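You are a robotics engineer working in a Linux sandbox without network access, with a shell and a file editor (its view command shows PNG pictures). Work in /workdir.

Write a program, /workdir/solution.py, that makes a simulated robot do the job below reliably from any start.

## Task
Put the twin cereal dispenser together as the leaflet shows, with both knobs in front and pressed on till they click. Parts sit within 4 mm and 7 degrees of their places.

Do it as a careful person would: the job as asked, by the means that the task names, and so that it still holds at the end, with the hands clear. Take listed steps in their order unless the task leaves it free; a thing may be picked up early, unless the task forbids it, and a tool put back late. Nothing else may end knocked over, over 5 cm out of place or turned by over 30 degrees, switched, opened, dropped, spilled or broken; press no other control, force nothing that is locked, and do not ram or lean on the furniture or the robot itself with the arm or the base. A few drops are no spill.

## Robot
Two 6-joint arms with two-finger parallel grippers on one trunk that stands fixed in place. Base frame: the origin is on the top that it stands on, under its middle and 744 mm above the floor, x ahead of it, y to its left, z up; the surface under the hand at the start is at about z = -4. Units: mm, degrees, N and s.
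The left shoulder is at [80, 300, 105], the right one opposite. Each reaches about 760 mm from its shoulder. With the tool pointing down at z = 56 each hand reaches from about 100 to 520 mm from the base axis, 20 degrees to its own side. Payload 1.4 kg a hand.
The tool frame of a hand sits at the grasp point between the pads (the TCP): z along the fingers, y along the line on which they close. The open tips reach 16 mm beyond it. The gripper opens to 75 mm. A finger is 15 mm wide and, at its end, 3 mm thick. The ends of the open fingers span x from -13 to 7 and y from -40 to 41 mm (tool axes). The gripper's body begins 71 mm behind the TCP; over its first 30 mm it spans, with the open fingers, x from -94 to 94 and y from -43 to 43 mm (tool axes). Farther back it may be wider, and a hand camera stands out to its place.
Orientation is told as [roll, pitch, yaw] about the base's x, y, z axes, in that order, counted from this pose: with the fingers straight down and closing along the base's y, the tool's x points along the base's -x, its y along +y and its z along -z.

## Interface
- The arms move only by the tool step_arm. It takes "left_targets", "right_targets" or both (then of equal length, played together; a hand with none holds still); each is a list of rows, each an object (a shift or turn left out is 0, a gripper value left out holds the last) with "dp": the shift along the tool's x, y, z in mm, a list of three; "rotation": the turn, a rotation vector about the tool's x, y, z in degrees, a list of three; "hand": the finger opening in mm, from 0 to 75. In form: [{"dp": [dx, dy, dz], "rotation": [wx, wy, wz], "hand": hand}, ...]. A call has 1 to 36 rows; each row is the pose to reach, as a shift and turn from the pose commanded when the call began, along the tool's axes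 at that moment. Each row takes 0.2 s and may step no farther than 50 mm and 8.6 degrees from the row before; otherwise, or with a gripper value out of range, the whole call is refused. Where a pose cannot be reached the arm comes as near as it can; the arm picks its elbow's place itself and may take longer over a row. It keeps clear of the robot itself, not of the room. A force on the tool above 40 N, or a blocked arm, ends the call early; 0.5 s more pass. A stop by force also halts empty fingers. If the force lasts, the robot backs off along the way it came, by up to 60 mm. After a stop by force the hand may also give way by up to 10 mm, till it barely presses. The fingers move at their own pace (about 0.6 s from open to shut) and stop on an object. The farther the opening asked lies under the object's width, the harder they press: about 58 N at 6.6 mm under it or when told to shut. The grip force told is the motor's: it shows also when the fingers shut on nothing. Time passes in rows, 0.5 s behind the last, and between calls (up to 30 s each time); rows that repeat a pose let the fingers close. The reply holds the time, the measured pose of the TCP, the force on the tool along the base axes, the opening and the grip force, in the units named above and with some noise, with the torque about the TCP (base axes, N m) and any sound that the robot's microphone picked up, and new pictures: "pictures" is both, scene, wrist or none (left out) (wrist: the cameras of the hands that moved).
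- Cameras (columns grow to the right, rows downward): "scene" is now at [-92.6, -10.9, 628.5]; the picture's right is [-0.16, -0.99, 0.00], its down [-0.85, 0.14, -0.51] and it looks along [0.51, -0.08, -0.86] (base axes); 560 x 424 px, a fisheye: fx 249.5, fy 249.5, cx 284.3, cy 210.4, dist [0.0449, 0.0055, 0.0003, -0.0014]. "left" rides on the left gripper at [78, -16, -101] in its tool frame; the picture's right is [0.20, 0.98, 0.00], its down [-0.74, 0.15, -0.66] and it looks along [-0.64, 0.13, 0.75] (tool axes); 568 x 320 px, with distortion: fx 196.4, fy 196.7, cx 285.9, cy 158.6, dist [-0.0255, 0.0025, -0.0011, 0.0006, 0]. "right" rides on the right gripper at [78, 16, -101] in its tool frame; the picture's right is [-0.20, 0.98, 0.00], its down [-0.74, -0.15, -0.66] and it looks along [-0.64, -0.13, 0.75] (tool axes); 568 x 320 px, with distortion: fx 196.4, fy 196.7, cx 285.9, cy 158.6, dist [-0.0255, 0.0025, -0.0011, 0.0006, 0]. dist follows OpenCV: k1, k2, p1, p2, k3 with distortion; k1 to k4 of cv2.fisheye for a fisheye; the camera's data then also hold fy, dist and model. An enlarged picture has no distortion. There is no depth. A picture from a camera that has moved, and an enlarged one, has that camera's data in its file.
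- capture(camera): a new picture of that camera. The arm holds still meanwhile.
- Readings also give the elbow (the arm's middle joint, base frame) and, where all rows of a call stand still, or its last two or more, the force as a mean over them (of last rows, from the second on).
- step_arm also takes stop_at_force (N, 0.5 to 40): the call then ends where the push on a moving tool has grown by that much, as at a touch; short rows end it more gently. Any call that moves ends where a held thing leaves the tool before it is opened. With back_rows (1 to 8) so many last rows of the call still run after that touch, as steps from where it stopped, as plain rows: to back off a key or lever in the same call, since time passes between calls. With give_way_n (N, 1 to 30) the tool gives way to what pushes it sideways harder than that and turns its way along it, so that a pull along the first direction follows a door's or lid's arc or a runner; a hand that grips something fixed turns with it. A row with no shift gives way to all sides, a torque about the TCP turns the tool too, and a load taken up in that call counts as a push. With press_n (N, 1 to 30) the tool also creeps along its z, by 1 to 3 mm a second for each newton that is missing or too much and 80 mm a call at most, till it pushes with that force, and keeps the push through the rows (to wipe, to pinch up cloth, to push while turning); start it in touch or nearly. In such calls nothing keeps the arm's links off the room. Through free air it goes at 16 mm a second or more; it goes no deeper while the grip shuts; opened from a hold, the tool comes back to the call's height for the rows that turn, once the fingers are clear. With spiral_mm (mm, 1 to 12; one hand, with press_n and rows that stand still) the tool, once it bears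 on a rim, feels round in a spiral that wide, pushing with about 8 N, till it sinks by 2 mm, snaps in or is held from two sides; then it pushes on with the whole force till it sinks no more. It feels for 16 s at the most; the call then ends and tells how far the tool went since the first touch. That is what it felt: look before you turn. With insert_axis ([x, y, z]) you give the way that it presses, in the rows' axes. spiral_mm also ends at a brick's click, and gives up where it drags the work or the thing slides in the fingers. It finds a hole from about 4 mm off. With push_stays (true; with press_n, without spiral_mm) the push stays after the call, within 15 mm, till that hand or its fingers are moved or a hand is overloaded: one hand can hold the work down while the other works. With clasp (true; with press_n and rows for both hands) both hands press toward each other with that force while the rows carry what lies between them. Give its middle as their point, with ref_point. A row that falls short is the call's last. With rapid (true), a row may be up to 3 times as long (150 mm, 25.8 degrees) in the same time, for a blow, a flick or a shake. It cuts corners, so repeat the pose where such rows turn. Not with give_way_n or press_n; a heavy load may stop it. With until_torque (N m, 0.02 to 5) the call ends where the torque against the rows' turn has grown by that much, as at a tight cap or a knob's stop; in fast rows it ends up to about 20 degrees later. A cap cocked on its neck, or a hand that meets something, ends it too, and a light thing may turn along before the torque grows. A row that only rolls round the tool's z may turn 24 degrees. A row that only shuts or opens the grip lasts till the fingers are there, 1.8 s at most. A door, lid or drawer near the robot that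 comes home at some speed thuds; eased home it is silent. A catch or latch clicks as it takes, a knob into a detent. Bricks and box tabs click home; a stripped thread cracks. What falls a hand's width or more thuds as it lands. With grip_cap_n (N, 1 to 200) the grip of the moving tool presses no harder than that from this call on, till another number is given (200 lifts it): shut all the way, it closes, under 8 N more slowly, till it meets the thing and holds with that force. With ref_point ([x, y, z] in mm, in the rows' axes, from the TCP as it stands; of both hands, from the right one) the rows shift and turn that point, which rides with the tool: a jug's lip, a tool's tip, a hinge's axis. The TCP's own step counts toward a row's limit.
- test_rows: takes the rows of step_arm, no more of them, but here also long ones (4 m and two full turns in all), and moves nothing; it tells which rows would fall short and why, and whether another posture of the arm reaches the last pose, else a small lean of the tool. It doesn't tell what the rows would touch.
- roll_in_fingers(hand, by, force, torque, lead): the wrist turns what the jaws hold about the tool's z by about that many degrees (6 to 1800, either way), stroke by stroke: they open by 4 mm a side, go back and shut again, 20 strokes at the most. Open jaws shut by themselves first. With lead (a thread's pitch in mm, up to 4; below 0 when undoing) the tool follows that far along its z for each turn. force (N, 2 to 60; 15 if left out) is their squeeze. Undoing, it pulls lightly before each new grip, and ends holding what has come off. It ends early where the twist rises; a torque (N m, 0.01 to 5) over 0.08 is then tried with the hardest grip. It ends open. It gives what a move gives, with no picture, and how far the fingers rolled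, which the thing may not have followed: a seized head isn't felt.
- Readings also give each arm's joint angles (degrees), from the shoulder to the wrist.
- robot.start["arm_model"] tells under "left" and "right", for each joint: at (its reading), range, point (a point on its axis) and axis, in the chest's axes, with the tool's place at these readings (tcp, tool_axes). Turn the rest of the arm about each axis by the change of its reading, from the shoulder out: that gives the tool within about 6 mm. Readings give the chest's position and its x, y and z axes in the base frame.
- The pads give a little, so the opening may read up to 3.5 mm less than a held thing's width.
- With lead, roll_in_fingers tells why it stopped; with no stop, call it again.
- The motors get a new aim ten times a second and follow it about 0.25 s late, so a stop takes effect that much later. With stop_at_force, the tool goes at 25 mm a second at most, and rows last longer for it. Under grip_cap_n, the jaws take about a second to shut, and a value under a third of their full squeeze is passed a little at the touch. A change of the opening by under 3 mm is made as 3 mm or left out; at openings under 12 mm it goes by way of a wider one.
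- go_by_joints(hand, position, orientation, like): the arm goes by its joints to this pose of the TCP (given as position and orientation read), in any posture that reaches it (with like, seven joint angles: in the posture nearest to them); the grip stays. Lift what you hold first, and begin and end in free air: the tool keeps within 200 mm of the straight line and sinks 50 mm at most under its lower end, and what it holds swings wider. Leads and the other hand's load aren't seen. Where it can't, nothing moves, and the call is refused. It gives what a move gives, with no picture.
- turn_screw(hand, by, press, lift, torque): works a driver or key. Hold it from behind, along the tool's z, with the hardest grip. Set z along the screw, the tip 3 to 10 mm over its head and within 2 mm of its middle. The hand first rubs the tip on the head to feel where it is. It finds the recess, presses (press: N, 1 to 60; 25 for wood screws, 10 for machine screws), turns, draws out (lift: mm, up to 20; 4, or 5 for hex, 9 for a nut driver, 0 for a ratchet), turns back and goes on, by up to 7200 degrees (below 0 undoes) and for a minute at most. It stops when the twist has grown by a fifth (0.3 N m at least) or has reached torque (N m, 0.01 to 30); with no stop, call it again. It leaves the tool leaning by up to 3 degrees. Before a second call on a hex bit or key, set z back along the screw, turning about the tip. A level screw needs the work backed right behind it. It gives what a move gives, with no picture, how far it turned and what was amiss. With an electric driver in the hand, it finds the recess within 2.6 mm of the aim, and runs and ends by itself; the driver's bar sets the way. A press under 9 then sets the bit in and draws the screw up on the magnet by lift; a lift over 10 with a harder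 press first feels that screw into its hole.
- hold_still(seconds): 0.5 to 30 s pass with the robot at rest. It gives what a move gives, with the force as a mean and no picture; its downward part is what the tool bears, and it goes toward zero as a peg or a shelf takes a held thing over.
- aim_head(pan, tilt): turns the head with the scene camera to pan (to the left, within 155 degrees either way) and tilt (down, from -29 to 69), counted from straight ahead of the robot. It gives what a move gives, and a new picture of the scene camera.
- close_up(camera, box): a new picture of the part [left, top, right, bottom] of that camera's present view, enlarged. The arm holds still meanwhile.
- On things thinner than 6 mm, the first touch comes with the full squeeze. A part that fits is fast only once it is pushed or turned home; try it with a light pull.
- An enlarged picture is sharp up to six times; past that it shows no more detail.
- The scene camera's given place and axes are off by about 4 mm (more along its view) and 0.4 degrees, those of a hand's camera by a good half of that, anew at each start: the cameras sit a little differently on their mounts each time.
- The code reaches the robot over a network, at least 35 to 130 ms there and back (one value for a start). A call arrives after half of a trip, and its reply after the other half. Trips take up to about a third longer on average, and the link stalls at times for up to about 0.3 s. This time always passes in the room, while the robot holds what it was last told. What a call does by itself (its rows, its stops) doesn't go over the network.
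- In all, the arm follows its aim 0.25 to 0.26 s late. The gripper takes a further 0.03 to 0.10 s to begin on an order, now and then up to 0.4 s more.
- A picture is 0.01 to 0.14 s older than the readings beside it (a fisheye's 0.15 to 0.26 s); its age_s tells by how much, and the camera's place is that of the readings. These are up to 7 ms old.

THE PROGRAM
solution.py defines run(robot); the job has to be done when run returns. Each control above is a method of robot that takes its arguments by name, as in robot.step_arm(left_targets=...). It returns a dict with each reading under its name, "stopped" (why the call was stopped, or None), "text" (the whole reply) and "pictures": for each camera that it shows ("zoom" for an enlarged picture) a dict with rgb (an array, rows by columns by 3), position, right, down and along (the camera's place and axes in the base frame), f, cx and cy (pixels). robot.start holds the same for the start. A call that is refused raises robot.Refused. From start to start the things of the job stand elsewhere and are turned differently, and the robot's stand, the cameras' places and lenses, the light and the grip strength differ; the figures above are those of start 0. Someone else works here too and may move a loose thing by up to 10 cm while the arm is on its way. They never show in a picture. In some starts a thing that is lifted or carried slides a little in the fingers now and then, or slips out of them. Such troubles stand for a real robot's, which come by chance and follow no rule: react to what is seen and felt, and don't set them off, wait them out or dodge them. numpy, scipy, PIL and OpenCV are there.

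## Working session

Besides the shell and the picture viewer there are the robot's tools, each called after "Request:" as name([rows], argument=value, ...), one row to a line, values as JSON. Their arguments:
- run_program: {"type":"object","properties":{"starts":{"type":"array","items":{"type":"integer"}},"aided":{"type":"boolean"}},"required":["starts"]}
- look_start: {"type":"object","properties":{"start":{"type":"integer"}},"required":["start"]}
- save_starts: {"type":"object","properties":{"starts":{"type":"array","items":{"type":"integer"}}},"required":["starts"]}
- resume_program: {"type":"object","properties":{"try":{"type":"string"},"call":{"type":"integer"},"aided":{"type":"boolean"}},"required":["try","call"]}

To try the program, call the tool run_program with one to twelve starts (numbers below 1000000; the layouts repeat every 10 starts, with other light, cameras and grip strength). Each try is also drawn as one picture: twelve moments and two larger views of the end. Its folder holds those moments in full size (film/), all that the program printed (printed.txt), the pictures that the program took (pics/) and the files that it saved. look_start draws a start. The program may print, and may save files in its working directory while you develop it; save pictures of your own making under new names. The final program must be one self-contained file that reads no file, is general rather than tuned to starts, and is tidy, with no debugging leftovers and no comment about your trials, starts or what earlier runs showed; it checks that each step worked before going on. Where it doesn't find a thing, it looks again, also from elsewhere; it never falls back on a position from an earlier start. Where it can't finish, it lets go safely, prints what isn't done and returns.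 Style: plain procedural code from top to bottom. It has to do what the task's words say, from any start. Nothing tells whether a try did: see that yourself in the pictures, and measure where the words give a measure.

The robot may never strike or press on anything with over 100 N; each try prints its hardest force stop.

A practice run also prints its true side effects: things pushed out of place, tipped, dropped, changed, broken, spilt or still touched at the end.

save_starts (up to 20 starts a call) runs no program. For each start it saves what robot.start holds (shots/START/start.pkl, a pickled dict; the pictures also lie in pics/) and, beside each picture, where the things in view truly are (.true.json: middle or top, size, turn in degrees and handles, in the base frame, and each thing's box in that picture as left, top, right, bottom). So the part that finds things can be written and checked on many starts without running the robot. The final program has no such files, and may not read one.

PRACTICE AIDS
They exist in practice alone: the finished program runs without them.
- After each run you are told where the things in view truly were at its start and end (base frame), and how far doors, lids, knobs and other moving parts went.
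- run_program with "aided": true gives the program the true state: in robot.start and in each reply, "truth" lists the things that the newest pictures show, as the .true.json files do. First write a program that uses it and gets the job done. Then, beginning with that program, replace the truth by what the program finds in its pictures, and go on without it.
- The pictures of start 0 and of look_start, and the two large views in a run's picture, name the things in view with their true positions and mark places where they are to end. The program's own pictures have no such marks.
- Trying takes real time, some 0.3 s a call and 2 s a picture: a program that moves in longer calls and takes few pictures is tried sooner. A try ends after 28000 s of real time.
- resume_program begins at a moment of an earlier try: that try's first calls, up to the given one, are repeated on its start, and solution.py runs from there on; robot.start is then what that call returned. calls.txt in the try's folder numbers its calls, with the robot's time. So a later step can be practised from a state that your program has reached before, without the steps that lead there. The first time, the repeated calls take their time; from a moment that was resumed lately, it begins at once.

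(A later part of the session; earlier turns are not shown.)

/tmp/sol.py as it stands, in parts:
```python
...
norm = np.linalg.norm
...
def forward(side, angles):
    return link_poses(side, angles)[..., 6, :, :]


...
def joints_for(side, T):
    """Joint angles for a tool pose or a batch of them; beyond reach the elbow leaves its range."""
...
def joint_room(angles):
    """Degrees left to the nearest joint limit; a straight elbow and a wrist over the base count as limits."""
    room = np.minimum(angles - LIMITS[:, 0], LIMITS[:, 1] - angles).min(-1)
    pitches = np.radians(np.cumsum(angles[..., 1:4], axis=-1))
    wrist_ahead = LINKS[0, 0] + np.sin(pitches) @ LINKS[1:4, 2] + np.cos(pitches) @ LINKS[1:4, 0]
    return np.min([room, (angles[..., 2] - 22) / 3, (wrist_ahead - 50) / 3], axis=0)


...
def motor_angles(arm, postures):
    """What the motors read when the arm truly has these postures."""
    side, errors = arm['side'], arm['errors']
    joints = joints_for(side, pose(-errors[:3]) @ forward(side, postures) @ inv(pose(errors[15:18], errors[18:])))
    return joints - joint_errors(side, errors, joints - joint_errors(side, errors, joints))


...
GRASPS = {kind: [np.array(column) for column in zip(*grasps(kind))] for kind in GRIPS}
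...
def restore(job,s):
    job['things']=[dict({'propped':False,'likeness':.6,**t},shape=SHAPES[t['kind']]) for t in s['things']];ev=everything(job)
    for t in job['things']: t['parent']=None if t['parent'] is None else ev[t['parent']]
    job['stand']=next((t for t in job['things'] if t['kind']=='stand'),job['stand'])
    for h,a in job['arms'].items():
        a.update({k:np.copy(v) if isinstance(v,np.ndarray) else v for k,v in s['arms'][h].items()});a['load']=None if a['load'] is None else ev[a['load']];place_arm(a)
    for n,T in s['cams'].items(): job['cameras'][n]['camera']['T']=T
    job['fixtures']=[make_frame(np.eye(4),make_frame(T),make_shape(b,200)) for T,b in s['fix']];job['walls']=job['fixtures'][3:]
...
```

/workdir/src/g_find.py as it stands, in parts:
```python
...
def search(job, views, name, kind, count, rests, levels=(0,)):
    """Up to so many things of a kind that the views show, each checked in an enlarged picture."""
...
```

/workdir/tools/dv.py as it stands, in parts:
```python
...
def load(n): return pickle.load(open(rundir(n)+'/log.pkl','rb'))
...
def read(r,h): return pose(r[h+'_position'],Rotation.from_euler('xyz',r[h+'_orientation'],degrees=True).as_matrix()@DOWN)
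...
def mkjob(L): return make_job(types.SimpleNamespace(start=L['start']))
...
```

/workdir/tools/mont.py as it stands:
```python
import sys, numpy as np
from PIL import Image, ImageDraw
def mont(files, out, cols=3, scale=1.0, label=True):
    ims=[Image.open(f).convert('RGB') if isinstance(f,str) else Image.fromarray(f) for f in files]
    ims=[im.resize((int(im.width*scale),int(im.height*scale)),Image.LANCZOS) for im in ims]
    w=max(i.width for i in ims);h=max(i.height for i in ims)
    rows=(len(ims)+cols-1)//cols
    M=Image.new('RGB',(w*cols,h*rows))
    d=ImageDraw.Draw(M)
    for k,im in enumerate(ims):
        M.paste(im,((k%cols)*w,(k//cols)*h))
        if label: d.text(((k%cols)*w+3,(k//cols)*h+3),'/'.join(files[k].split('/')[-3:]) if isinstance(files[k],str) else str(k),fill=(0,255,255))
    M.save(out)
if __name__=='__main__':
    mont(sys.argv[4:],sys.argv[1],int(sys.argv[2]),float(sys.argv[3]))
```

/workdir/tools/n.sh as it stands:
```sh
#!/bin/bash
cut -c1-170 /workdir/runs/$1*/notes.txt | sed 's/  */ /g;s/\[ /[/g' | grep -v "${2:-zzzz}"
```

```bash
cd /workdir && cat tools/dv.py tools/ed.py dev/m9.py; cat dev/m7.py
```

```text
import pickle,sys,glob,json,time
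sys.path.insert(0,'/workdir/tools')
from mont import mont
from PIL import Image
for f in sorted(glob.glob('/workdir/src/*.py')): exec(compile(open(f).read(),f,'exec'))
np.set_printoptions(precision=2,suppress=True,linewidth=200,floatmode='fixed',sign=' ')
def rundir(n): return glob.glob("/workdir/runs/"+("%03d_start%d"%n if isinstance(n,tuple) else f"{int(n):03d}_*"))[0]
def load(n): return pickle.load(open(rundir(n)+'/log.pkl','rb'))
def picfile(f):
    c=json.load(open(f[:-4]+'.json'));c['rgb']=np.array(Image.open(f).convert('RGB'));return c
def draw(view,frames,blockers=(),s=1.0,gamma=.8,crop=None):
    im=cv2.resize(np.asarray(view['rgb']),None,fx=s,fy=s,interpolation=cv2.INTER_CUBIC)
    im=(255*(im/255)**gamma).astype(np.uint8)
    allp=[]
    for fr in frames:
        P,px,n,o=visible_edges(view,fr,blockers)
        for p,oo in zip(px,o):
            q=(p+.5)*s-.5;allp.append(q)
            cv2.circle(im,(int(round(q[0]*16)),int(round(q[1]*16))),14,(0,255,255) if oo else (255,0,255),-1,cv2.LINE_AA,4)
    if crop and allp:
        c=((np.min(allp,0)+np.max(allp,0))/2).astype(int);x0=max(0,c[0]-crop[0]//2);y0=max(0,c[1]-crop[1]//2)
        im=im[y0:y0+crop[1],x0:x0+crop[0]]
    return im
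def read(r,h): return pose(r[h+'_position'],Rotation.from_euler('xyz',r[h+'_orientation'],degrees=True).as_matrix()@DOWN)
def plot(series,W=500,H=330,lines=True):
    im=np.full((H,W,3),255,np.uint8);A=np.vstack([np.c_[x,y] for x,y in series]);lo,hi=A.min(0),A.max(0)+1e-6
    cols=[(255,0,0),(0,150,0),(0,0,255),(200,120,0),(150,0,150),(0,150,150)]
    for k,(x,y) in enumerate(series):
        P=((np.c_[x,y]-lo)/(hi-lo)*[W-20,40-H]+[10,H-20]).astype(np.int32)
        if lines: cv2.polylines(im,[P],False,cols[k%6],1,cv2.LINE_AA)
        for p in P: cv2.circle(im,tuple(int(v) for v in p),2,cols[k%6],-1)
    cv2.putText(im,f'x {lo[0]:.1f}..{hi[0]:.1f} y {lo[1]:.1f}..{hi[1]:.1f}',(20,H-4),0,.45,(0,0,0))
    return im
import types,re
_w=open('/workdir/dev/wrap.py').read();exec(_w[_w.index('def snap'):_w.index('def checkpoint')])
def mkjob(L): return make_job(types.SimpleNamespace(start=L['start']))
def unpack(job,f,when='after'):
    restore(job,f[when])
    return [make_view(dict(v,rgb=cv2.imdecode(v['jpg'],1)),job['cameras'][v['cam']]['camera']) for v in f['views']]
def showfits(run,ns,out='v/a.png',cols=2,s=1.4,when='after',gamma=.6,raw=False):
    L=load(run);job=mkjob(L);ims=[]
    for n in ns:
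        f=[f for f in L['fits'] if f['n']==n][-1]
        for v in unpack(job,f,when): ims.append(draw(v,[] if raw else job['things'],everything(job),s=s*(.8 if v['size'][1]>400 else 1),gamma=gamma))
    mont(ims,out,cols)
def wrapped(a,p=360.): return (a+p/2)%p-p/2
def pic_of(run,n):
    """picture file of call n"""
    rows=[l.split() for l in open(rundir(run)+'/calls.txt')]
    k=sum(r[-1] in('close_up','capture','aim_head') for r in rows if r and r[0].isdigit() and int(r[0])<=n)
    fs=sorted((f for f in glob.glob(rundir(run)+'/pics/*.png') if '/000_' not in f),key=lambda f:int(f.split('/')[-1].split('_')[0]))
    return fs[k-1]
import re
def sub(f,a,b):
    p='/workdir/src/'+f;s=open(p).read();assert a in s,(f,a);open(p,'w').write(s.replace(a,b))
def redef(f,name,new):
    p='/workdir/src/'+f;s=open(p).read();a=s.index('def '+name+'(');m=re.search(r'\n\n\n(?=\S)',s[a:])
    open(p,'w').write(s[:a]+(new.strip('\n')+(s[a+m.start():] if m else '\n') if new else s[a+m.end():] if m else ''))
def dev_run(robot):
    job=resume(robot);job['dropped']=['hopper'];n=len(free_seats(job,"hopper"))
    for _ in range(6):
        note('TRUE',[(t['name'][-6:],t['centre'],t['yaw']) for t in call(job,'capture',camera='scene').get('truth',[]) if t['name'][-6:] in('hopper','eaflet')])
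        try:
            for arm in job["arms"].values(): free_hand(job,arm)
            if len(free_seats(job,"hopper"))<n: break
            checkpoint(job,'x');install(job,"hopper")
        except Setback as s: note("SETBACK",s)
    park_both(job)
# practice only: lets hoppers go in mid carry to exercise the recovery
_call2=call;DEV['drops']=0
def call(job,control,**k):
    for side,arm in job['arms'].items():
        rows=k.get(side+'_targets');t=arm['load']
        if control=='step_arm' and rows and DEV.get('carry') and t and t['kind']=='hopper' and DEV['drops']<=2-len(free_seats(job,'hopper')) and len(rows)>8:
            DEV['drops']+=1;n=min(len(rows)-2,int(np.random.default_rng(int(abs(arm['angles'][0])*1e3)).integers(3,15)))
            rows=rows[:n+2];rows[n]['hand']=11.0;r=_call2(job,control,**{side+'_targets':rows});note('DROP',n,middle(t).round())
            return dict(r,stopped='dev drop')
    r=_call2(job,control,**k)
    if control=='close_up' and k['camera']=='scene' and DEV['drops']:
        s=sorted(str((t['centre'],t['yaw'])) for t in r.get('truth',[]) if t['name']=='cereal hopper' and t['centre'][2]<200)
        for x in s:
            if x not in DEV.setdefault('seen',set()): DEV['seen'].add(x);note('TRUE',x)
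    return r
_travel=travel
def travel(*a):
    DEV['carry']=True
    try: _travel(*a)
    finally: DEV['carry']=False
def dev_run(robot):
    job=make_job(robot);get_ready(job)
    for kind in('chute','hopper'): assemble(job,kind)
    park_both(job);note('DONE')
```

```bash
cd /workdir && tools/n.sh 043_start708 'line_up\|seated\|down \|short' | tail -70; cat dev/wrap.py
```

```text
3118 2320s best_fit hopper 0.25 [140. 602. 153.] 75 [0. 0. -1.]
3118 2320s best_fit hopper 0.16 [438. 268. 150.] 78 [0. 0. -1.]
3118 2320s best_fit hopper 0.20 [441. 263. 152.] 81 [0. -0. -1.]
3118 2320s best_fit hopper 0.15 [164. 214. 150.] 0 [0. 0. -1.]
3118 2320s best_fit hopper 0.15 [169. 218. 151.] 1 [-0. -0. -1.]
3118 2320s best_fit hopper 0.27 [663. 305. 16.] 157 [-1. -0. 1.]
3118 2320s best_fit hopper 0.30 [503. 408. 17.] 75 [-1. -0. 1.]
3118 2320s best_fit hopper 0.27 [698. 370. 22.] 156 [-1. -0. 1.]
3118 2320s best_fit hopper 0.37 [534. 401. 16.] 78 [-1. 0. 1.]
3118 2320s best_fit hopper 0.19 [245. 498. 19.] 102 [-1. 0. 1.]
3118 2320s best_fit hopper 0.21 [454. 408. 23.] -30 [-1. -0. 1.]
3118 2320s best_fit hopper 0.23 [453. 422. 32.] -14 [-1. 0. 1.]
3118 2320s best_fit hopper 0.33 [605. 333. 25.] -19 [-1. 0. 1.]
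3118 2320s best_fit hopper 0.33 [514. 399. 22.] 83 [-1. 0. 1.]
3118 2320s best_fit hopper 0.26 [147. 623. 25.] -104 [-1. 0. 1.]
3118 2320s best_fit hopper 0.18 [455. 433. 30.] 4 [-1. 0. 0.]
3118 2320s best_fit hopper 0.22 [158. 679. 26.] -102 [-1. 0. 0.]
3118 2320s best_fit hopper 0.19 [446. 402. 29.] -25 [-1. 0. 1.]
3118 2320s best_fit hopper 0.20 [589. 326. 26.] -20 [-1. 0. 0.]
3118 2320s best_fit hopper 0.22 [108. 476. 34.] 75 [-1. -0. 0.]
3118 2320s best_fit hopper 0.22 [155. 657. 43.] -99 [-1. 0. 0.]
3118 2320s best_fit hopper 0.25 [665. 316. 36.] 118 [-1. 0. 0.]
3118 2320s best_fit hopper 0.15 [225. 554. 45.] -180 [-1. 0. 0.]
3118 2320s best_fit hopper 0.35 [679. 249. 45.] 116 [-1. 0. 0.]
3118 2320s best_fit hopper 0.20 [457. 486. 48.] -19 [-1. 0. 0.]
3119 2320s best_fit hopper 0.65 [413. -266. 44.] -118 [-1. -0. 0.]
3120 2320s best_fit lid 0.63 [262. -373. 0.] 49 [0. 0. 1.]
3261 2320s plan hopper right -5.29 62.50 [413. -266.] [429. -277. 0.]
3264 2385s measure hopper True 0.66 d [2.3 -5.2 -1.4 -1.9 -1.2 0.8] r[-2.7 0.2 1.6 -0.2 -0. -0.1]
3266 2391s glide 2 [-0.79 -0.62 -0.95] sag [0.09 -0.58 -0.52 0.64 0.13 -0.36]
3267 2391s measure hopper True 0.79 d [-0.8 0.8 -0.3 0.5 0.6 -0.2] r[-1.9 -1.8 0.2 0.2 -0.2 -0.1]
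3268 2394s glide 1 [0.29 0.01 -0.75] sag [0.06 -0.78 -0.45 0.58 0.16 -0.34]
3269 2394s measure hopper True 0.64 d [0.6 0.3 1.1 0. -0.5 -0. ] r[0.1 -0.5 -0.6 0.1 0.1 -0.2]
3270 2395s gap 0 2.80
3272 2398s measure hopper True 0.67 d [1.8 -0.1 0.4 0. -0.5 -0.3] r[1.1 -0.2 0.6 -0.1 0.3 -0.1]
3275 2410s measure hopper True 0.81 d [-3. 0.6 -2.3 0.2 0.7 -0.2] r[-1.9 0.3 -0.8 -0.1 -0.3 0.2]
3277 2415s glide 2 [0.52 0.49 0.77] sag [0.08 -0.8 -0.55 -1.99 0.69 -0.6 ]
3280 2419s gap 15.50 15.80
3281 2422s CHECKPOINT hopper
3283 2428s TRUE ([429.0, -277.0, 70.0], -95.0)
3283 2428s best_fit wheel 0.62 [239. 336. 20.] -4 [0. 0. 1.]
3284 2428s best_fit wheel 0.62 [150. -114. 20.] -25 [0. 0. 1.]
3285 2428s best_fit knob 0.50 [237. -222. 17.] 11 [0. 0. 1.]
3286 2428s best_fit lid 0.72 [549. 435. 0.] 81 [0. 0. 1.]
3287 2428s best_fit knob 0.59 [441. 518. 17.] -48 [0. 0. 1.]
3288 2428s best_fit hopper 0.67 [434. -275. 0.] -5 [0. 0. 1.]
3289 2428s best_fit lid 0.66 [262. -373. 0.] 49 [0. 0. 1.]
3290 2428s best_fit stand 0.52 [386. 38. 0.] -10 [0. 0. 1.]
3291 2428s plan hopper right 10.61 60.00 [434. -275.] [366. -23. 149.]
3293 2435s measure hopper True 0.82 d [-0.8 -0.5 0. 0. 0. -0.9] r[-1.1 0.7 0.1 -0.2 -0. 0.4]
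3294 2437s glide 1 [-0.18 -1.63 -1.08] sag [-0.13 -0.14 -0.29 0. 0.03 -0.07]
3295 2437s measure hopper True 0.82 d [-1.5 0.8 0. 0. 0. 1.4] r[0.1 -0.5 0.7 0.1 -0. -0. ]
3296 2440s glide 1 [-0.23 -0.13 -1.15] sag [-0.12 -0.23 -0.33 -0.04 0.07 0.25]
3297 2440s measure hopper True 0.81 d [0.4 0.4 0. 0. 0. -1.3] r[-0.4 -0. -0.3 -0. -0.1 0.1]
3298 2442s gap 0 2.80
3300 2444s measure hopper True 0.76 d [0.2 0. 0.1 0.1 0. -0.1] r[0. 0. 0. 0. 0. 0.]
3303 2462s watching True [-62. -49. 143. 23. -16. -8.]
3306 2462s measure hopper True 0.59 d [0.1 -0.7 0. -0.2 0. -0.2] l[2.5 1.3 0.4 -0. 0.6 -0.3] r[3.6 2.7 -0.8 0. 0. -1.4]
3308 2467s glide 2 [0.25 -0.78 -0.82] sag [0.05 -0.27 -0.94 -1.36 1.09 0.67]
3311 2467s measure hopper True 0.57 d [-0.1 -0. -0. 0. -0. 0. ] l[-0. 0.2 -0. 0.1 -0. 0. ] r[-0.1 0.4 0.2 -0.1 -0. -0.2]
3314 2475s glide 3 [0.32 0.22 0.6 ] sag [-0.01 -0.74 -0.34 -1.97 0.98 0.33]
3317 2475s measure hopper True 0.59 d [0.1 0.1 -0. 0. -0. -0.1] l[-0.1 0.1 0.1 -0. 0. -0. ] r[-0.4 -0. 0.6 0. -0. -0.1]
3321 2485s glide 4 [0.05 0.23 0.22] sag [0.06 -0.68 -0.35 -1.87 1.05 0.69]
3324 2485s measure hopper True 0.58 d [-0.3 -0.1 -0. -0.1 0.1 -0. ] l[-0.1 -0.1 -0.1 0. -0. -0. ] r[-0.1 -0.1 -0.1 -0.1 0. 0.1]
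3324 2485s CHECKPOINT lined
3328 2489s measure hopper True 0.63 d [-0.3 -0.1 -0.1 -0. -0.1 -0.2] l[-0.1 0. 0.2 -0. 0. -0. ] r[-0.5 0.1 0.6 -0.1 0. -0. ]
3330 2492s gap 15.50 15.80
3334 2494s measure stand True 0.52 d [0.1 0. 0. 0. 0. 0. ] l[-0. 0.1 0.1 -0. -0. 0. ] r[0.9 -0.1 -0.8 0.1 0. 0.2]
3337 2515s DONE
3337 2515s real 3966 cpu 1094

# ======== DEV
def wrapped(a,p=360.): return (a+p/2)%p-p/2
import pickle,time,traceback,base64,os
np.set_printoptions(precision=2,suppress=True,linewidth=200)
DEV=dict(n=0,t=0,log=[],notes=[],fits=[],ck={},truth=None)
def note(*a):
    DEV['notes'].append('%d %.0fs '%(DEV['n'],DEV['t'])+' '.join('%.2f'%x if isinstance(x,float) else str(x) for x in a))
_call=call
def call(job,control,**k):
    DEV['n']+=1;r=_call(job,control,**k);DEV['t']=r.get('time',DEV['t']);DEV['job']=job
    for p in r.get('pictures',{}).values(): p['n']=DEV['n']
    DEV['log'].append((DEV['n'],control,k,{a:b for a,b in r.items() if a!='pictures'},{h:dict(command=a['command'],angles=a['angles'],sag=a['sag'].copy(),errors=a['errors'].copy()) for h,a in job['arms'].items()}))
    extra={a:b for a,b in r.items() if 'sound' in a or 'heard' in a}
    if r['stopped'] or extra: note('REPLY',control,r['stopped'],extra)
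    return r
def snap(job):
    ev=everything(job);ix=lambda f:next((i for i,g in enumerate(ev) if g is f),None)
    return dict(things=[{**{k:v for k,v in t.items() if k not in('shape','view','parent','seat')},'parent':ix(t['parent'])} for t in job['things']],
        arms={h:{k:(ix(v) if k=='load' else np.copy(v) if isinstance(v,np.ndarray) else v) for k,v in a.items() if k not in('hand','fingers','links')} for h,a in job['arms'].items()},
        cams={n:v['camera']['T'] for n,v in job['cameras'].items()},fix=[(where(f['parent']) if f['parent'] else f['T'],f['shape']['bodies']) for f in job['fixtures']])
def restore(job,s):
    job['things']=[dict({'propped':False,'likeness':.6,**t},shape=SHAPES[t['kind']]) for t in s['things']];ev=everything(job)
    for t in job['things']: t['parent']=None if t['parent'] is None else ev[t['parent']]
    job['stand']=next((t for t in job['things'] if t['kind']=='stand'),job['stand'])
    for h,a in job['arms'].items():
        a.update({k:np.copy(v) if isinstance(v,np.ndarray) else v for k,v in s['arms'][h].items()});a['load']=None if a['load'] is None else ev[a['load']];place_arm(a)
    for n,T in s['cams'].items(): job['cameras'][n]['camera']['T']=T
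    job['fixtures']=[make_frame(np.eye(4),make_frame(T),make_shape(b,200)) for T,b in s['fix']];job['walls']=job['fixtures'][3:]
def checkpoint(job,name): DEV['ck'][DEV['n']]=snap(job);note('CHECKPOINT',name)
def packview(job,v):
    return dict({k:v[k] for k in('f','fy','cx','cy','dist','model','n') if k in v},cam=next(n for n,c in job['cameras'].items() if c['camera'] is v['camera']),jpg=cv2.imencode('.jpg',np.asarray(v['rgb']),[1,96])[1])
_measure=measure
def measure(job,views,subjects,*a,**k):
    s0=snap(job);H={h:x['hand']['T'] for h,x in job['arms'].items()};T0=subjects[0][0]['T']
    ok=_measure(job,views,subjects,*a,**k)
    DEV['fits'].append(dict(n=DEV['n'],views=[packview(job,v) for v in views],before=s0,after=snap(job),subjects=[(next((i for i,t in enumerate(job['things']) if t is f),None),sp) for f,sp in subjects],ok=ok))
    note('  measure',subjects[0][0]['kind'],ok,float(DEV['found'][0]),'d',offset(T0,subjects[0][0]['T']).round(1),*[(h[0]+str(offset(H[h],x['hand']['T']).round(1))) for h,x in job['arms'].items() if x['hand']['T'] is not H[h]])
    return ok
_fit=fit
def fit(views,frames,free,*a,**k):
    T0=free[0][0]['T'];r=_fit(views,frames,free,*a,**k);DEV['found']=r[0]
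    if free[0][0]['shape'] is None: note('  camfit',r[0],offset(T0,free[0][0]['T']))
    return r
_best_fit=best_fit
def best_fit(job,view,thing,*a):
    r=_best_fit(job,view,thing,*a)
    if view.get('n')==DEV['n']: note('  best_fit',thing['kind'],float(r),thing['T'][:3,3].round(),round(bearing(thing['T'][:,0])),thing['T'][2,:3].round())
    return r
_glide=glide
def glide(job,arm,start,goal,tol):
    n=DEV['n'];_glide(job,arm,start,goal,tol);note('  glide',DEV['n']-n,(arm['hand']['T']-goal)[:3,3],'sag',arm['sag'])
_set_gap=set_gap
def set_gap(job,arm,gap,*a,**k):
    _set_gap(job,arm,gap,*a,**k);note('  gap',gap,arm['gap'])
def vs_truth(job):
    for t in job['robot'].start.get('truth',[])[:11]:
        n=t['name'].split()[-1]
        if n not in RESTS: continue
        G=pose(t['centre'][:2]+[RESTS[n][0][2,3]],[0,0,t['yaw']+90])@pose([9.4 if n=='wheel' else 0,0,0])
        e=min((offset(G,where(x)) for x in job['things'] if x['kind']==n),key=lambda e:norm(e[:3]),default=None)
        if e is None or norm(e[:3])>14 or abs(wrapped(e[5],period(n,RESTS[n][0])))>6: note('WRONG',n,t['centre'],e)
def run(robot):
    t0=time.time()
    try: dev_run(robot)
    except Exception: note('EXC',traceback.format_exc()[-900:])
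    finally:
        note('real %.0f cpu %.0f'%(time.time()-t0,time.process_time()))
        open('notes.txt','w').write('\n'.join(DEV['notes'])+'\n')
        pickle.dump(dict(start=DEV.get('start',robot.start),**{k:DEV[k] for k in('log','fits','ck')}),open('log.pkl','wb'))
        print('\n'.join(l for l in DEV['notes'] if any(w in l for w in('EXC','WRONG')))[-700:])
import types
def resume(robot):
    st=robot.start;robot_=types.SimpleNamespace(start=dict(st,pictures={n:dict(p,rgb=np.zeros(p['size']+(3,),np.uint8)) for n,p in CAMS.items()}))
    DEV['start']=robot_.start;job=make_job(robot_);job['robot']=robot;restore(job,STATE);take_readings(job,st);return job
```

```bash
cd /workdir && tools/n.sh 043_start708 'line_up\|seated\|down \|short\|best_fit' | grep -n 'plan\|SETBACK\|glide 8\|REPLY\|TRUE\|DROP' | tail -60
```

```text
83:448 499s SETBACK something is in the way of the left arm
84:450 501s TRUE ([408.0, 449.0, 98.0], 171.0)
89:468 539s TRUE ([472.0, 335.0, 76.0], 178.0)
90:677 539s plan hopper left -16.36 102.50 [475. 330.] [242. 498. 150.]
104:701 673s TRUE ([242.0, 496.0, 70.0], -115.0)
105:814 673s plan hopper right -6.83 142.50 [249. 501.] [174. 16. 55.]
107:827 725s glide 8 [-121.81 -268.25 -96.3 ] sag [0.02 1.63 -3.17 2.07 0.17 -0.13]
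109:836 747s glide 8 [-116.65 -261.52 -82.41] sag [-0.03 1.92 -3.17 2.4 0.11 0.09]
111:845 764s glide 8 [-116.63 -261.32 -82.04] sag [-0. 1.86 -3.17 2.4 0.09 0.09]
113:854 780s glide 8 [-117.58 -262.29 -86.65] sag [-0.01 1.46 -3.17 2.5 0.15 -0.01]
116:857 785s SETBACK the fingers did not get hold of the hopper
118:1026 802s plan hopper right -9.55 155.00 [249. 501.] [232. 108. 55.]
120:1039 890s glide 8 [-112.96 -276.99 -107.6 ] sag [-0.06 0.9 -1.07 1.39 0.1 -0.14]
124:1042 894s SETBACK a hopper is not where it was
126:1211 911s plan hopper right -8.30 130.00 [249. 501.] [190. -14. 55.]
128:1224 1011s glide 8 [-128.78 -258.36 -81.96] sag [0.02 0.35 -1.6 0.74 0.11 0.01]
130:1233 1033s glide 8 [-123.35 -254.65 -65.65] sag [-0.01 0.99 -1.6 1.58 0.2 -0. ]
132:1242 1049s glide 8 [-124.13 -254.56 -68.78] sag [-0.01 1.11 -1.6 1.97 0.17 -0.27]
134:1251 1065s glide 8 [-124.17 -255.53 -70.4 ] sag [0.01 1.01 -1.6 1.58 0.11 -0.16]
137:1254 1070s SETBACK the fingers did not get hold of the hopper
139:1438 1089s plan hopper right -12.36 142.50 [249. 501.] [213. 10. 55.]
141:1451 1192s glide 8 [-121.74 -266.13 -97.35] sag [-0.02 1.75 -3.66 2.12 0.15 -0.14]
143:1460 1215s glide 8 [-116.18 -262.02 -83.95] sag [-0.05 2.26 -3.66 2.8 0.12 -0.09]
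145:1469 1231s glide 8 [-116.24 -260.3 -81.74] sag [0.01 1.98 -3.66 2.7 0.12 -0.02]
147:1478 1248s glide 8 [-116.73 -260.8 -84.54] sag [-0.05 1.86 -3.66 2.88 0.16 -0.14]
150:1481 1252s SETBACK the fingers did not get hold of the hopper
152:1710 1270s plan hopper right -14.15 130.00 [249. 501.] [205. 61. 55.]
154:1723 1377s glide 8 [-128.35 -259.22 -77.65] sag [0.04 1.11 -2.96 1.56 0.16 0.16]
156:1732 1399s glide 8 [-123.22 -255.27 -69.02] sag [-0.03 1.99 -2.96 2.76 0.08 -0.37]
158:1741 1415s glide 8 [-124.03 -256.2 -67.26] sag [0.01 1.4 -3.71 2.33 -0.02 -0.2 ]
160:1750 1431s glide 8 [-124.55 -255.31 -74.49] sag [0.01 1.82 -3.71 3.17 0.16 -0.33]
163:1753 1436s SETBACK the fingers did not get hold of the hopper
165:1957 1454s plan hopper right -12.80 155.00 [249. 501.] [182. 107. 55.]
167:1970 1557s glide 8 [-112.74 -276.41 -106.5 ] sag [-0.09 1.39 -3.71 2. 0.14 -0.07]
169:1979 1580s glide 8 [-108.61 -271.83 -97.98] sag [-0.12 1.25 -3.71 2.11 0.13 -0.23]
173:1982 1583s SETBACK a hopper is not where it was
175:2159 1600s plan hopper right -17.56 142.50 [249. 501.] [211. 34. 55.]
177:2172 1700s glide 8 [-122.35 -267.49 -96.72] sag [-0.01 0.85 -2.36 1.38 0.22 -0.14]
179:2181 1723s glide 8 [-117.41 -262.76 -87.98] sag [-0.08 1.02 -3.11 1.78 0.17 -0.22]
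181:2190 1739s glide 8 [-117.04 -262.18 -86.28] sag [-0.08 1.65 -3.11 2.57 0.12 -0.17]
183:2199 1755s glide 8 [-117. -262.65 -84.67] sag [-0.12 1.71 -3.11 2.38 0.12 0.03]
186:2202 1760s SETBACK the fingers did not get hold of the hopper
188:2395 1776s plan hopper right -14.54 155.00 [249. 501.] [204. 104. 55.]
190:2408 1880s glide 8 [-112.19 -277.43 -107.73] sag [-0.04 0.64 -2.24 1.2 0.14 -0.08]
194:2411 1883s SETBACK a hopper is not where it was
196:2600 1901s plan hopper left -24.67 135.00 [249. 501.] [185. 42. 150.]
204:2612 1998s REPLY step_arm stopped in row 9 (left hand): the held thing left the tool; the commanded pose is now the measured one {}
205:2612 1998s SETBACK the left arm stopped: stopped in row 9 (left hand): the held thing left the tool; the commanded pose is now the measured one
208:2839 2008s plan hopper left -18.20 142.50 [372. 461.] [167. 51. 150.]
220:2862 2122s TRUE ([162.0, 48.0, 70.0], 55.0)
221:3007 2122s plan hopper right -9.20 145.00 [167. 51.] [235. 110. 55.]
233:3031 2200s TRUE ([223.0, 190.0, 50.0], -171.0)
234:3039 2200s plan hopper left 9.87 57.50 [240. 118.] [389. 104. 149.]
255:3093 2287s plan hopper right 10.32 57.50 [468. -209.] [366. -23. 149.]
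263:3103 2307s DROP 5 [452. -205. 151.]
264:3103 2307s SETBACK the right arm stopped: dev drop
267:3109 2320s TRUE ([375.0, -334.0, 54.0], -117.0)
268:3261 2320s plan hopper right -5.29 62.50 [413. -266.] [429. -277. 0.]
280:3283 2428s TRUE ([429.0, -277.0, 70.0], -95.0)
281:3291 2428s plan hopper right 10.61 60.00 [434. -275.] [366. -23. 149.]
```

```bash
cd /workdir && cat > /tmp/q.py <<'E'
exec(open('/workdir/tools/dv.py').read())
L=load((43,708));job=mkjob(L)
f=[f for f in L['fits'] if f['n']>814][0];restore(job,f['before'])
arm=job['arms']['right'];print(arm['errors'])
th=[t for t in job['things'] if t['kind']=='hopper' and t['T'][1,3]>400][0]
k=th['grasp'];T=th['T']@GRASPS['hopper'][0][k]
q=joints_for('right',T);print(T[:3,3],q,forward('right',q)[:3,3],motor_angles(arm,q),joint_room(motor_angles(arm,q)))
E
python3 /tmp/q.py; grep -n 'motor_angles' src/*.py
```

```text
[ 2.87  7.93  3.73  0.59 -1.08  0.72 -0.74  3.35  0.73  0.00  0.40  0.55  0.55  0.06  0.17 -0.20  0.72 -0.32  0.17  0.04 -0.01]
[ 265.23  492.81  153.70] [ 65.91  73.81  13.76  91.85 -37.50  90.96] [ 147.20  228.78   69.72] [ 65.30  63.15  35.79  80.41 -40.86  90.35] 4.597421695309528
src/e_arm.py:75:def motor_angles(arm, postures):
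src/h_plan.py:165:    room = np.minimum(joint_room(motor_angles(arm, postures)) + [2, 6, 6], 78 - abs(postures[..., 4])).min(1)
src/i_move.py:24:    tools = forward(arm['side'], motor_angles(arm, postures) + arm['sag'])
src/i_move.py:67:    angles = motor_angles(arm, np.array(postures))
src/i_move.py:112:    postures = postures[joint_room(motor_angles(arm, postures)) > -2]
src/i_move.py:136:    angles = motor_angles(arm, straight(arm, arm['hand']['T'], pose(shift) @ arm['hand']['T'], size))
```

```bash
cd /workdir && cat > /tmp/q.py <<'E'
import glob,re,numpy as np
R=[]
for f in sorted(glob.glob('runs/0[2-4]*/notes.txt')):
    for l in open(f):
        m=re.search(r'glide (\d+) \[([^\]]*)\]',l)
        if m and '043_start708' not in f: R.append((np.linalg.norm(np.array(m[2].split(),float)),int(m[1]),f.split('/')[1],l.split()[0]))
R.sort(reverse=True);print(len(R))
for r in R[:14]: print(r)
E
python3 /tmp/q.py; cat src/g_find.py
```

```text
3445
(np.float64(218.5310019196361), 8, '043_start700', '2711')
(np.float64(206.71803356262848), 8, '043_start700', '2720')
(np.float64(195.0053881306873), 8, '043_start700', '2729')
(np.float64(190.9224724855615), 8, '031_start145', '2769')
(np.float64(190.1940422305599), 8, '031_start145', '2787')
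(np.float64(187.13101586856197), 8, '031_start145', '2796')
(np.float64(175.18268464662825), 8, '031_start145', '2778')
(np.float64(108.8786466668281), 8, '028_start259', '389')
(np.float64(104.82777351446515), 8, '037_start259', '182')
(np.float64(100.48478889861889), 8, '028_start259', '407')
(np.float64(99.15831886432927), 8, '028_start259', '416')
(np.float64(97.38329733583682), 8, '037_start259', '191')
(np.float64(97.13581059526913), 8, '037_start259', '209')
(np.float64(96.87310565889793), 8, '028_start259', '398')

# ---------------------------------------------------------------- finding things

TABLE_X, TABLE_Y = (40, 660), (-500, 740)
FLAT_TOPPED = ('stand', 'lid')
RECOGNISED, CERTAIN = 0.35, 0.5


def cells_of(view, points):
    """Row and column of the pixel that each point falls on, or of the nearest border pixel."""
    pixels = np.clip(project(view, points) + 0.5, 0, view['size'] - 1).astype(int)
    return pixels[..., 1], pixels[..., 0]


def uncovered(view, frames):
    """Mask of the picture without its border and without what the frames' shapes cover."""
    mask = np.zeros(view['size'][::-1], np.uint8)
    mask[2:-2, 2:-2] = 1
    for frame in frames:
        for body in frame['shape']['bodies']:
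            corners = apply(where(frame), body)
            if apply(inv(where(view['camera'])), corners)[:, 2].min() > 20:
                cv2.fillConvexPoly(mask, cv2.convexHull(project(view, corners).astype(np.int32)), 0)
    return cv2.erode(mask, np.ones((5, 5))) > 0


def has_colour_of(view, kind):
    """Mask of the pixels whose colour, compared with the table's, may be that of this kind."""
    spots = box(range(140, 500, 15), range(-380, 620, 15), (0,))
    table = np.median(view['smooth'][cells_of(view, spots[in_picture(view, project(view, spots))])], axis=0)
    red, green, blue = ((view['smooth'] + 4) / (table + 4)).transpose(2, 0, 1)
    if kind == 'table':
        return (red > 0.5) & (abs(green / red - 0.95) < 0.17) & (blue < 1.3 * red)
    if kind == 'wheel':
        return (green < 0.6 * red) & (red > 0.2)
    return green < 0.5 if kind in ('chute', 'lid') else green > 0.3


def edge_maps(view, reach):
    """For 16 directions: how much more of an edge there is near each pixel than in other directions."""
    gx, gy = view['slopes']
    maps = []
    for angle in np.float32(np.arange(16) * np.pi / 16):
        c, s = np.cos(angle), np.sin(angle)
        power = np.clip(norm(gx * c + gy * s, axis=2) - 2.5 * norm(gx * s - gy * c, axis=2), 0, None)
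        near = cv2.dilate(power ** 2 / (power ** 2 + 0.012 ** 2), np.ones((2 * reach + 1,) * 2))
        maps.append(cv2.GaussianBlur(near, (0, 0), 0.5 * reach))
    return np.array(maps) - np.mean(maps, axis=0)


def period(kind, rest):
    """After how many degrees of turning on the table a part looks the same again."""
    return 360 / sum(np.allclose((rest @ turn)[2], rest[2], atol=0.01) for turn in SYMMETRIES[kind])


def on_table(thing, shift, turn, rise=0):
    """The spread of a thing that slides and turns on the table, and tilts if it lies propped, in its own axes."""
    tilt = 4 * thing['propped']
    return np.kron(np.eye(2), thing['T'][:3, :3].T) @ np.diag([shift, shift, rise + 0.7 * tilt, tilt, tilt, turn])


def inside(frames, points, depth=0):
    """Which points lie deeper than this in one of the frames' shapes."""
    depths = [depth_in(frame['shape']['solids'], apply(inv(where(frame)), points)) for frame in frames]
    return np.max(depths, axis=0) > depth


def spots_in_view(job, view, radius, level, height):
    """A grid of spots on the table, or on the flat tops at this level; for a hand's camera only those near it."""
    spots = box(np.arange(*TABLE_X, radius / 11), np.arange(*TABLE_Y, radius / 11), (0,))
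    if level:
        tops = [thing for thing in job['things'] if thing['kind'] in FLAT_TOPPED]
        spots = spots[inside(tops, spots + [0, 0, level - 4])]
    if view['camera']['parent']:
        spots = spots[norm(spots - where(view['camera'])[:3, 3], axis=1) < 600]
    spots = spots[~inside(job['fixtures'], spots + [0, 0, 100], radius / 2)]
    return spots[in_picture(view, project(view, spots + [0, 0, height]))]


def outline_scores(view, maps, kind, rest, spots):
    """For each heading, the spot of a small patch where a kind's outline best meets the edges, with its score."""
    for heading in np.arange(0, period(kind, rest), 15 if kind == 'knob' else 7.5):
        probe = make_thing(kind, pose(spots.mean(0), [0, 0, heading]) @ rest)
        points, _, normals, _ = visible_edges(view, probe)
        if len(points) >= 30:
            few = np.linspace(0, len(points) - 1, 100).astype(int)
            bins = np.round(bearing(normals[few].T) * 16 / 180).astype(int) % 16
            scores = maps[(bins, *cells_of(view, points[few] + (spots - spots.mean(0))[:, None]))].mean(1)
            yield scores.max(), pose(spots[scores.argmax()], [0, 0, heading])


def likely_spots(job, view, kind, rest):
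    """Tries a kind's outline, in one way of resting, wherever the colours allow it; gives scores and spots."""
    surface = apply(rest, SHAPES[kind]['surface'])
    radius, level = max(33.0, norm(surface[:, :2], axis=1).max()), round(surface[:, 2].min())
    grid = spots_in_view(job, view, radius, level, surface[:, 2].mean())
    if len(grid) < 20:
        return []
    free = uncovered(view, [frame for frame in everything(job) if not level or frame.get('kind') not in FLAT_TOPPED])
    coloured, bare = (free & has_colour_of(view, what) for what in (kind, 'table'))
    scale = view['f'] / norm(grid.mean(0) - where(view['camera'])[:3, 3])
    maps = free * edge_maps(view, max(1, round(0.6 * radius / 11 * scale)))
    edgy, results = maps.max(0), []
    patch = np.unique(grid // (20 * radius / 11), axis=0, return_inverse=True)[1].ravel()
    for spots in (grid[patch == k] for k in np.unique(patch)):
        cells = cells_of(view, spots[:, None] + surface[::len(surface) // 40])
        shown = np.maximum(free[cells].mean(1), 0.6)
        spots = spots[(coloured[cells].mean(1) > 0.35 * shown) & (edgy[cells].mean(1) > 0.18 * shown)]
        if not level:
            beside = cells_of(view, spots[:, None] + ring(radius + 14, 8, 16))
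            spots = spots[bare[beside].sum(1) > (0.6 if kind == 'knob' else 0.3) * free[beside].sum(1)]
        if len(spots):
            results += outline_scores(view, maps, kind, rest, spots)
    return sorted(results, key=lambda result: -result[0])


def likeness(job, view, thing):
    """The share of a thing's edges that the view shows, averaged so that all sides of it have to show.

    Hoppers and knobs have many faint edges and get an allowance, a knob as far as it glints.
    """
    points, pixels, normals, outline = visible_edges(view, thing, everything(job))
    kind, surface = thing['kind'], thing['shape']['surface']
    if len(points) < 4 or (kind != 'stand' and inside([job['stand']], apply(where(thing), surface), 4).any()):
        return 0.0
    unit = precision(view, points)
    places, strength = edges_nearby(view, pixels, normals, max(5, int(4 * unit.mean())))
    match = (strength * np.exp(-0.5 * (places / unit / 1.2) ** 2)).max(1)
    weights = np.where(outline, 1.0, 0.6) * np.clip(ring(1, 0, 12)[:, :2] @ normals.T, 0, None) ** 4
    within = view['smooth'][cells_of(view, apply(where(thing), 0.7 * surface))].mean(1)
    glint = np.mean(abs(within - np.median(within))) / (within.mean() + 25)
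    if_hidden, allowance = {'knob': (0.12, min(1.4 * glint, 0.09)), 'hopper': (0.22, 0.06)}.get(kind, (0.28, 0))
    sides = (weights @ match + 2.5 * if_hidden) / (weights.sum(1) + 2.5)
    return np.exp(np.log(sides + 0.05).mean()) - 0.05 + allowance


def best_fit(job, view, thing, poses, *spread):
    """Fits a thing from each pose, a round part also end for end; leaves it at its best likeness, and gives that."""
    results, tries = [], 150 if thing['kind'] == 'stand' else 40
    for T in poses:
        thing['T'] = T
        for turn in turns(2 if thing['kind'] in ROUND else 1, (0, 0, 1)):
            thing['T'] = thing['T'] @ turn
            fit([view], [thing], [(thing, on_table(thing, *spread))], everything(job), tries)
            results.append((likeness(job, view, thing), thing['T']))
    share, thing['T'] = max(results, key=lambda result: result[0])
    return share


def is_apart(thing, others, distance):
    return all(norm((middle(other) - middle(thing)) * [1, 1, 0.5]) > distance for other in others)


def band_shown(view, hopper):
    """How clearly, from 0 to 1, a view shows the green band on one side of a hopper's mouth."""
    lines = np.array([around(box((55.3,), range(-45, 46, 6), (height,)), 4) for height in (145.3, 134)])
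    red, green, blue = np.moveaxis(view['smooth'][cells_of(view, apply(hopper['T'], lines))] + 4, -1, 0)
    on_band, below = green / np.maximum(red, blue)
    return np.clip(2 * np.clip((on_band - below) / 0.12, 0, 1).mean(1).max() - 0.4, 0, 1)


def doubt_about(job, view, thing):
    """How much better a thing has to fit as it lies propped, where a find came to nothing, or shows no band."""
    letdowns = sum(norm(middle(thing) - point) < 15 for point in job['doubtful'])
    bandless = thing['kind'] == 'hopper' and 1 - band_shown(view, thing)
    return 0.12 * thing['propped'] + 0.08 * min(letdowns, 2) + 0.2 * bandless


def candidates(job, views, kind, rests, levels):
    """What may be things of a kind in the views, the likeliest first, each with the spot that it rests on."""
    size, results = np.ptp(SHAPES[kind]['corners'], axis=0)[:2].max(), []
    for view, rest, level in itertools.product(views, rests, levels):
        tried, raised = [], pose([0, 0, level]) @ rest
        for score, spot in likely_spots(job, view, kind, raised):
            is_new = all(norm(spot[:3, 3] - other[:3, 3]) > min(size / 3, 28) for other in tried)
            if is_new and len(tried) < (2 if level else 5):
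                tried.append(spot)
                for propped in {abs(rest[2, :3]).max() < 0.99, kind in job['dropped']}:
                    thing = make_thing(kind, spot @ raised, propped)
                    share = best_fit(job, view, thing, [thing['T']], 2 + size / 50, 4)
                    results.append((score + share - doubt_about(job, view, thing), thing, thing['T'] @ inv(rest)))
    return [result[1:] for result in sorted(results, key=lambda result: -result[0])]


def check_closely(job, name, thing, spot, rests):
    """Fits a candidate to an enlarged picture in each way that it may rest; a dropped knob may lean any way."""
    kind, view = thing['kind'], take_view(job, name, extent(thing, 12))
    poses = [spot @ pose(turn=[0, 0, heading]) @ rest for rest in rests
             for heading in np.arange(0, period(kind, rest), 30 if kind == 'knob' else 90)]
    options = [(thing, poses)]
    if kind == 'knob' and kind in job['dropped']:
        leanings = [pose(middle(thing) + [0, 0, 4], turn) for turn in Rotation.random(80, job['dice']).as_matrix()]
        options.append((dict(thing, propped=True), leanings))
    for option, poses in options:
        share = best_fit(job, view, option, poses, *((7, 2, 8) if kind == 'stand' else (4, 6)))
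        option.update(view=view, likeness=share, share=share - doubt_about(job, view, option))
    return max((option for option, _ in options), key=lambda option: option['share'])


def search(job, views, name, kind, count, rests, levels=(0,)):
    """Up to so many things of a kind that the views show, each checked in an enlarged picture."""
    apart, checked, found = np.ptp(SHAPES[kind]['corners'], axis=0)[:2].max() / 2 + 15, [], []
    for thing, spot in candidates(job, views, kind, rests, levels):
        certain = [other for other in checked if other['share'] > CERTAIN]
        if len(certain) >= count or len(checked) >= 8:
            break
        if is_apart(thing, job['things'] + certain, apart) and is_apart(thing, checked, 6):
            checked.append(check_closely(job, name, thing, spot, rests))
    for thing in sorted(checked, key=lambda thing: -thing['share']):
        if thing['share'] > RECOGNISED and is_apart(thing, found, apart):
            found.append(thing)
    return found[:count]


def survey(job):
    """Enlarged pictures of the table's right, middle and left from the head; of its back too once a hopper fell."""
    strips = [((110, 560), (0, 100))] + [((380, 660), (0, 160))] * ('hopper' in job['dropped'])
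    return [take_view(job, 'scene', box(xs, (y - 210, y + 210), zs)) for xs, zs in strips for y in (-240, 110, 470)]


def clearest_line(views, T, offsets, span):
    """Of the lines along a pose's y at these offsets along its x: the best edge's strength and offset."""
    points = apply(T, box(offsets, np.linspace(*span, 60), (0,))).reshape(len(offsets), 60, 3)
    strength = 0
    for view in views:
        pixels = project(view, points)
        run = np.gradient(pixels, axis=1)
        run /= norm(run, axis=2, keepdims=True) + 1e-9
        gx, gy = (sample(slope, pixels) for slope in view['slopes'])
        across = norm(gx * run[..., 1:] - gy * run[..., :1], axis=2)
        power = np.clip(across - 3 * norm(gx * run[..., :1] + gy * run[..., 1:], axis=2), 0, None)
        ahead = (points - view['position']) @ view['along'] > 0.5 * norm(points - view['position'], axis=2)
        shown = ahead & view['free'][cells_of(view, points)]
        strength = strength + (shown * power ** 2 / (power ** 2 + 0.03 ** 2)).sum(1)
    return strength.max(), offsets[strength.argmax()]


def table_outline(job, views):
    """The table's heading as a pose, and in its axes the near, right and left edge."""
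    views = [dict(view, free=uncovered(view, everything(job))) for view in views]
    behind, beside = np.arange(-250, 0, 2), np.arange(420, 1100, 2)
    (_, near), heading = max((clearest_line(views, pose(turn=[0, 0, heading]), behind, (-450, 600)), heading)
                             for heading in np.arange(-30, 30, 0.4))
    right, left = (clearest_line(views, pose(turn=[0, 0, heading + 90]), sign * beside, (-near - 500, -near))[1]
                   for sign in (-1, 1))
    return pose(turn=[0, 0, heading]), near, right, left
```

```bash
cd /workdir && cat >> /tmp/q.py <<'E'
print()
seen={}
for r in R:
    if r[0]>5: seen.setdefault(r[2],[]).append((round(r[0]),r[1],r[3]))
for k,v in seen.items(): print(k,v[:12])
E
python3 /tmp/q.py | sed -n '16,60p'; tools/n.sh 037_start259 'line_up\|seated\|down \|short\|best_fit' | head -50
```

```text
043_start700 [(219, 8, '2711'), (207, 8, '2720'), (195, 8, '2729')]
031_start145 [(191, 8, '2769'), (190, 8, '2787'), (187, 8, '2796'), (175, 8, '2778')]
028_start259 [(109, 8, '389'), (100, 8, '407'), (99, 8, '416'), (97, 8, '398')]
037_start259 [(105, 8, '182'), (97, 8, '191'), (97, 8, '209'), (96, 8, '200')]
026_start224 [(71, 8, '1004')]
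4 6s table 3.60 -104 -450 798
36 32s camfit [0.64 0.67 0.58 0.63 0.63 0.71 0.67 0.71 0.7 0.47 0.48] [0. 0. 3.56 0.12 -0.01 -0.17]
36 32s camfit [0.64 0.68 0.59 0.63 0.62 0.71 0.67 0.71 0.7 0.47 0.48] [-0. 0. 0.12 0.02 0. -0.02]
36 32s camfit [0.64 0.68 0.59 0.62 0.62 0.71 0.67 0.71 0.7 0.47 0.48] [-0. 0. 0.01 0. -0. -0. ]
36 32s camfit [0.64 0.68 0.59 0.62 0.62 0.71 0.67 0.71 0.7 0.47 0.48] [0. 0. 0. 0. 0. -0.]
41 70s camfit [0.65 0.73] [1.05 0.52 2.47 -0.01 0.05 -0.01]
42 70s measure stand True 0.58 d [0. 0. 0. 0. 0. 0.] l[-1. 8.4 -5.1 0. 2. 1.1]
42 70s measure stand True 0.58 d [0. 0. 0. 0. 0. 0.] l[-0. 0. -0. 0. 0. 0.]
45 81s camfit [0.76 0.8 ] [0.12 -0.17 0.03 -0.02 -0.04 -0.05]
46 81s measure stand True 0.58 d [0. 0. 0. 0. 0. 0.] l[-4. -1.1 3.5 0.1 -0.5 -0.2]
46 81s measure stand True 0.58 d [0. 0. 0. 0. 0. 0.] l[-0. 0. 0. 0. 0. -0.]
50 99s camfit [0.76 0.79] [1.22 2.59 -1.97 -0.02 0.05 0.09]
51 99s measure stand True 0.47 d [0. 0. 0. 0. 0. 0.] r[-6.4 -6.2 -2.2 0.3 1.1 -4.4]
51 99s measure stand True 0.47 d [0. 0. 0. 0. 0. 0.] r[-0. -0. -0. -0. 0. 0.]
53 108s camfit [0.79 0.82] [-0. 0.09 -0.13 -0.01 0.02 0.05]
54 108s measure stand True 0.55 d [0. 0. 0. 0. 0. 0.] r[2.1 -0.5 1.4 -0. 0.3 -0.7]
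54 108s measure stand True 0.55 d [0. 0. 0. 0. 0. 0.] r[0. -0. 0. -0. -0. -0.]
56 119s CHECKPOINT chute
169 119s plan chute right -1.94 5.00 [164. 314.] [250. 121. 0.]
174 149s measure chute True 0.55 d [0.6 0.9 0. 0. 0. 0.2] r[-0.5 0.6 6. 0.5 0.2 0.9]
182 169s glide 8 [-18.84 -95.62 -38.61] sag [0.12 0.89 -0.99 1.5 -0.01 0.02]
183 169s measure chute True 0.57 d [-0.2 0.2 0. 0. 0. 0.2] r[2. 0.5 0.3 0. 0.1 -0.2]
191 192s glide 8 [-18.31 -90.48 -31.01] sag [0.12 1.27 -1.74 1.8 0.04 -0.19]
192 192s measure chute True 0.55 d [0.2 0.7 0. 0. 0. -0.1] r[0.6 0.5 -0.4 -0.1 0. -0. ]
200 208s glide 8 [-18.87 -88.76 -31.23] sag [-0.1 1.38 -1.74 1.63 -0.15 -0.06]
201 208s measure chute True 0.55 d [-1.4 1.4 0. 0. 0. 0.1] r[-0.7 -0. -0.2 -0. -0. 0.1]
209 224s glide 8 [-18.58 -89.53 -32.78] sag [0. 1.23 -1.74 1.78 0. 0.13]
210 226s gap 0 0.00
211 227s gap 20.30 20.10
212 229s SETBACK the fingers did not get hold of the chute
213 231s CHECKPOINT chute
604 245s plan chute left -4.96 10.00 [164. 314.] [235. 108. 0.]
608 321s measure chute True 0.48 d [1.2 -1. -0. 0. -0. 0.6] l[2.4 -3.7 -1.1 -0.1 0.3 -0.3]
609 324s glide 1 [0.54 -0.23 0.17] sag [0.03 0.49 -0.5 0.23 0.15 0.16]
610 324s measure chute True 0.56 d [0.3 0.1 -0. -0. 0. -0.2] l[-0.1 0.3 -0.1 -0.1 0. -0.1]
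611 327s glide 1 [0.24 -0.13 -0.87] sag [-0.07 -0.25 -0.35 0.28 0.02 -0.05]
612 327s measure chute True 0.60 d [0.1 -0.4 -0. 0. -0. 0.1] l[-0.1 0. 0.4 0. 0. -0.1]
613 329s gap 0 2.50
615 331s measure chute True 0.59 d [0.2 -0.4 0.2 -0.3 -0.2 0. ] l[0.3 -0. -0.4 0. 0. 0.1]
617 337s measure chute True 0.51 d [0.2 1.2 -0.1 1.2 0.2 -0.2] l[-0.9 3.7 1.6 -0.6 -0.3 0.2]
619 342s glide 2 [0.08 -0.28 0.31] sag [0.15 -0.29 -0.43 0.35 0.14 0.33]
622 346s gap 15.30 15.50
623 349s CHECKPOINT chute
637 357s plan chute left 13.32 25.00 [234. 108.] [382. 256. 95.]
640 365s measure chute True 0.52 d [0.1 0.6 0. 0. 0. -0.2] l[-1.3 -0.1 -0.3 -0. -0.1 0.1]
641 368s glide 1 [-1.55 0.38 -2.32] sag [-0.06 -0.28 -0.37 0.14 0.2 0.01]
642 368s measure chute True 0.60 d [0.2 -0.3 0. 0. 0. -0. ] l[-0.2 -0.5 0.1 -0. 0.1 0.1]
643 371s glide 1 [-0.81 0.24 0.47] sag [-0.1 -0.08 -0.44 0. -0.03 -0.2 ]
644 371s measure chute True 0.59 d [-0.2 0.1 0. 0. 0. -0.1] l[0.3 0.4 -0.1 -0.1 0. 0.1]
645 373s gap 0 57.40
```

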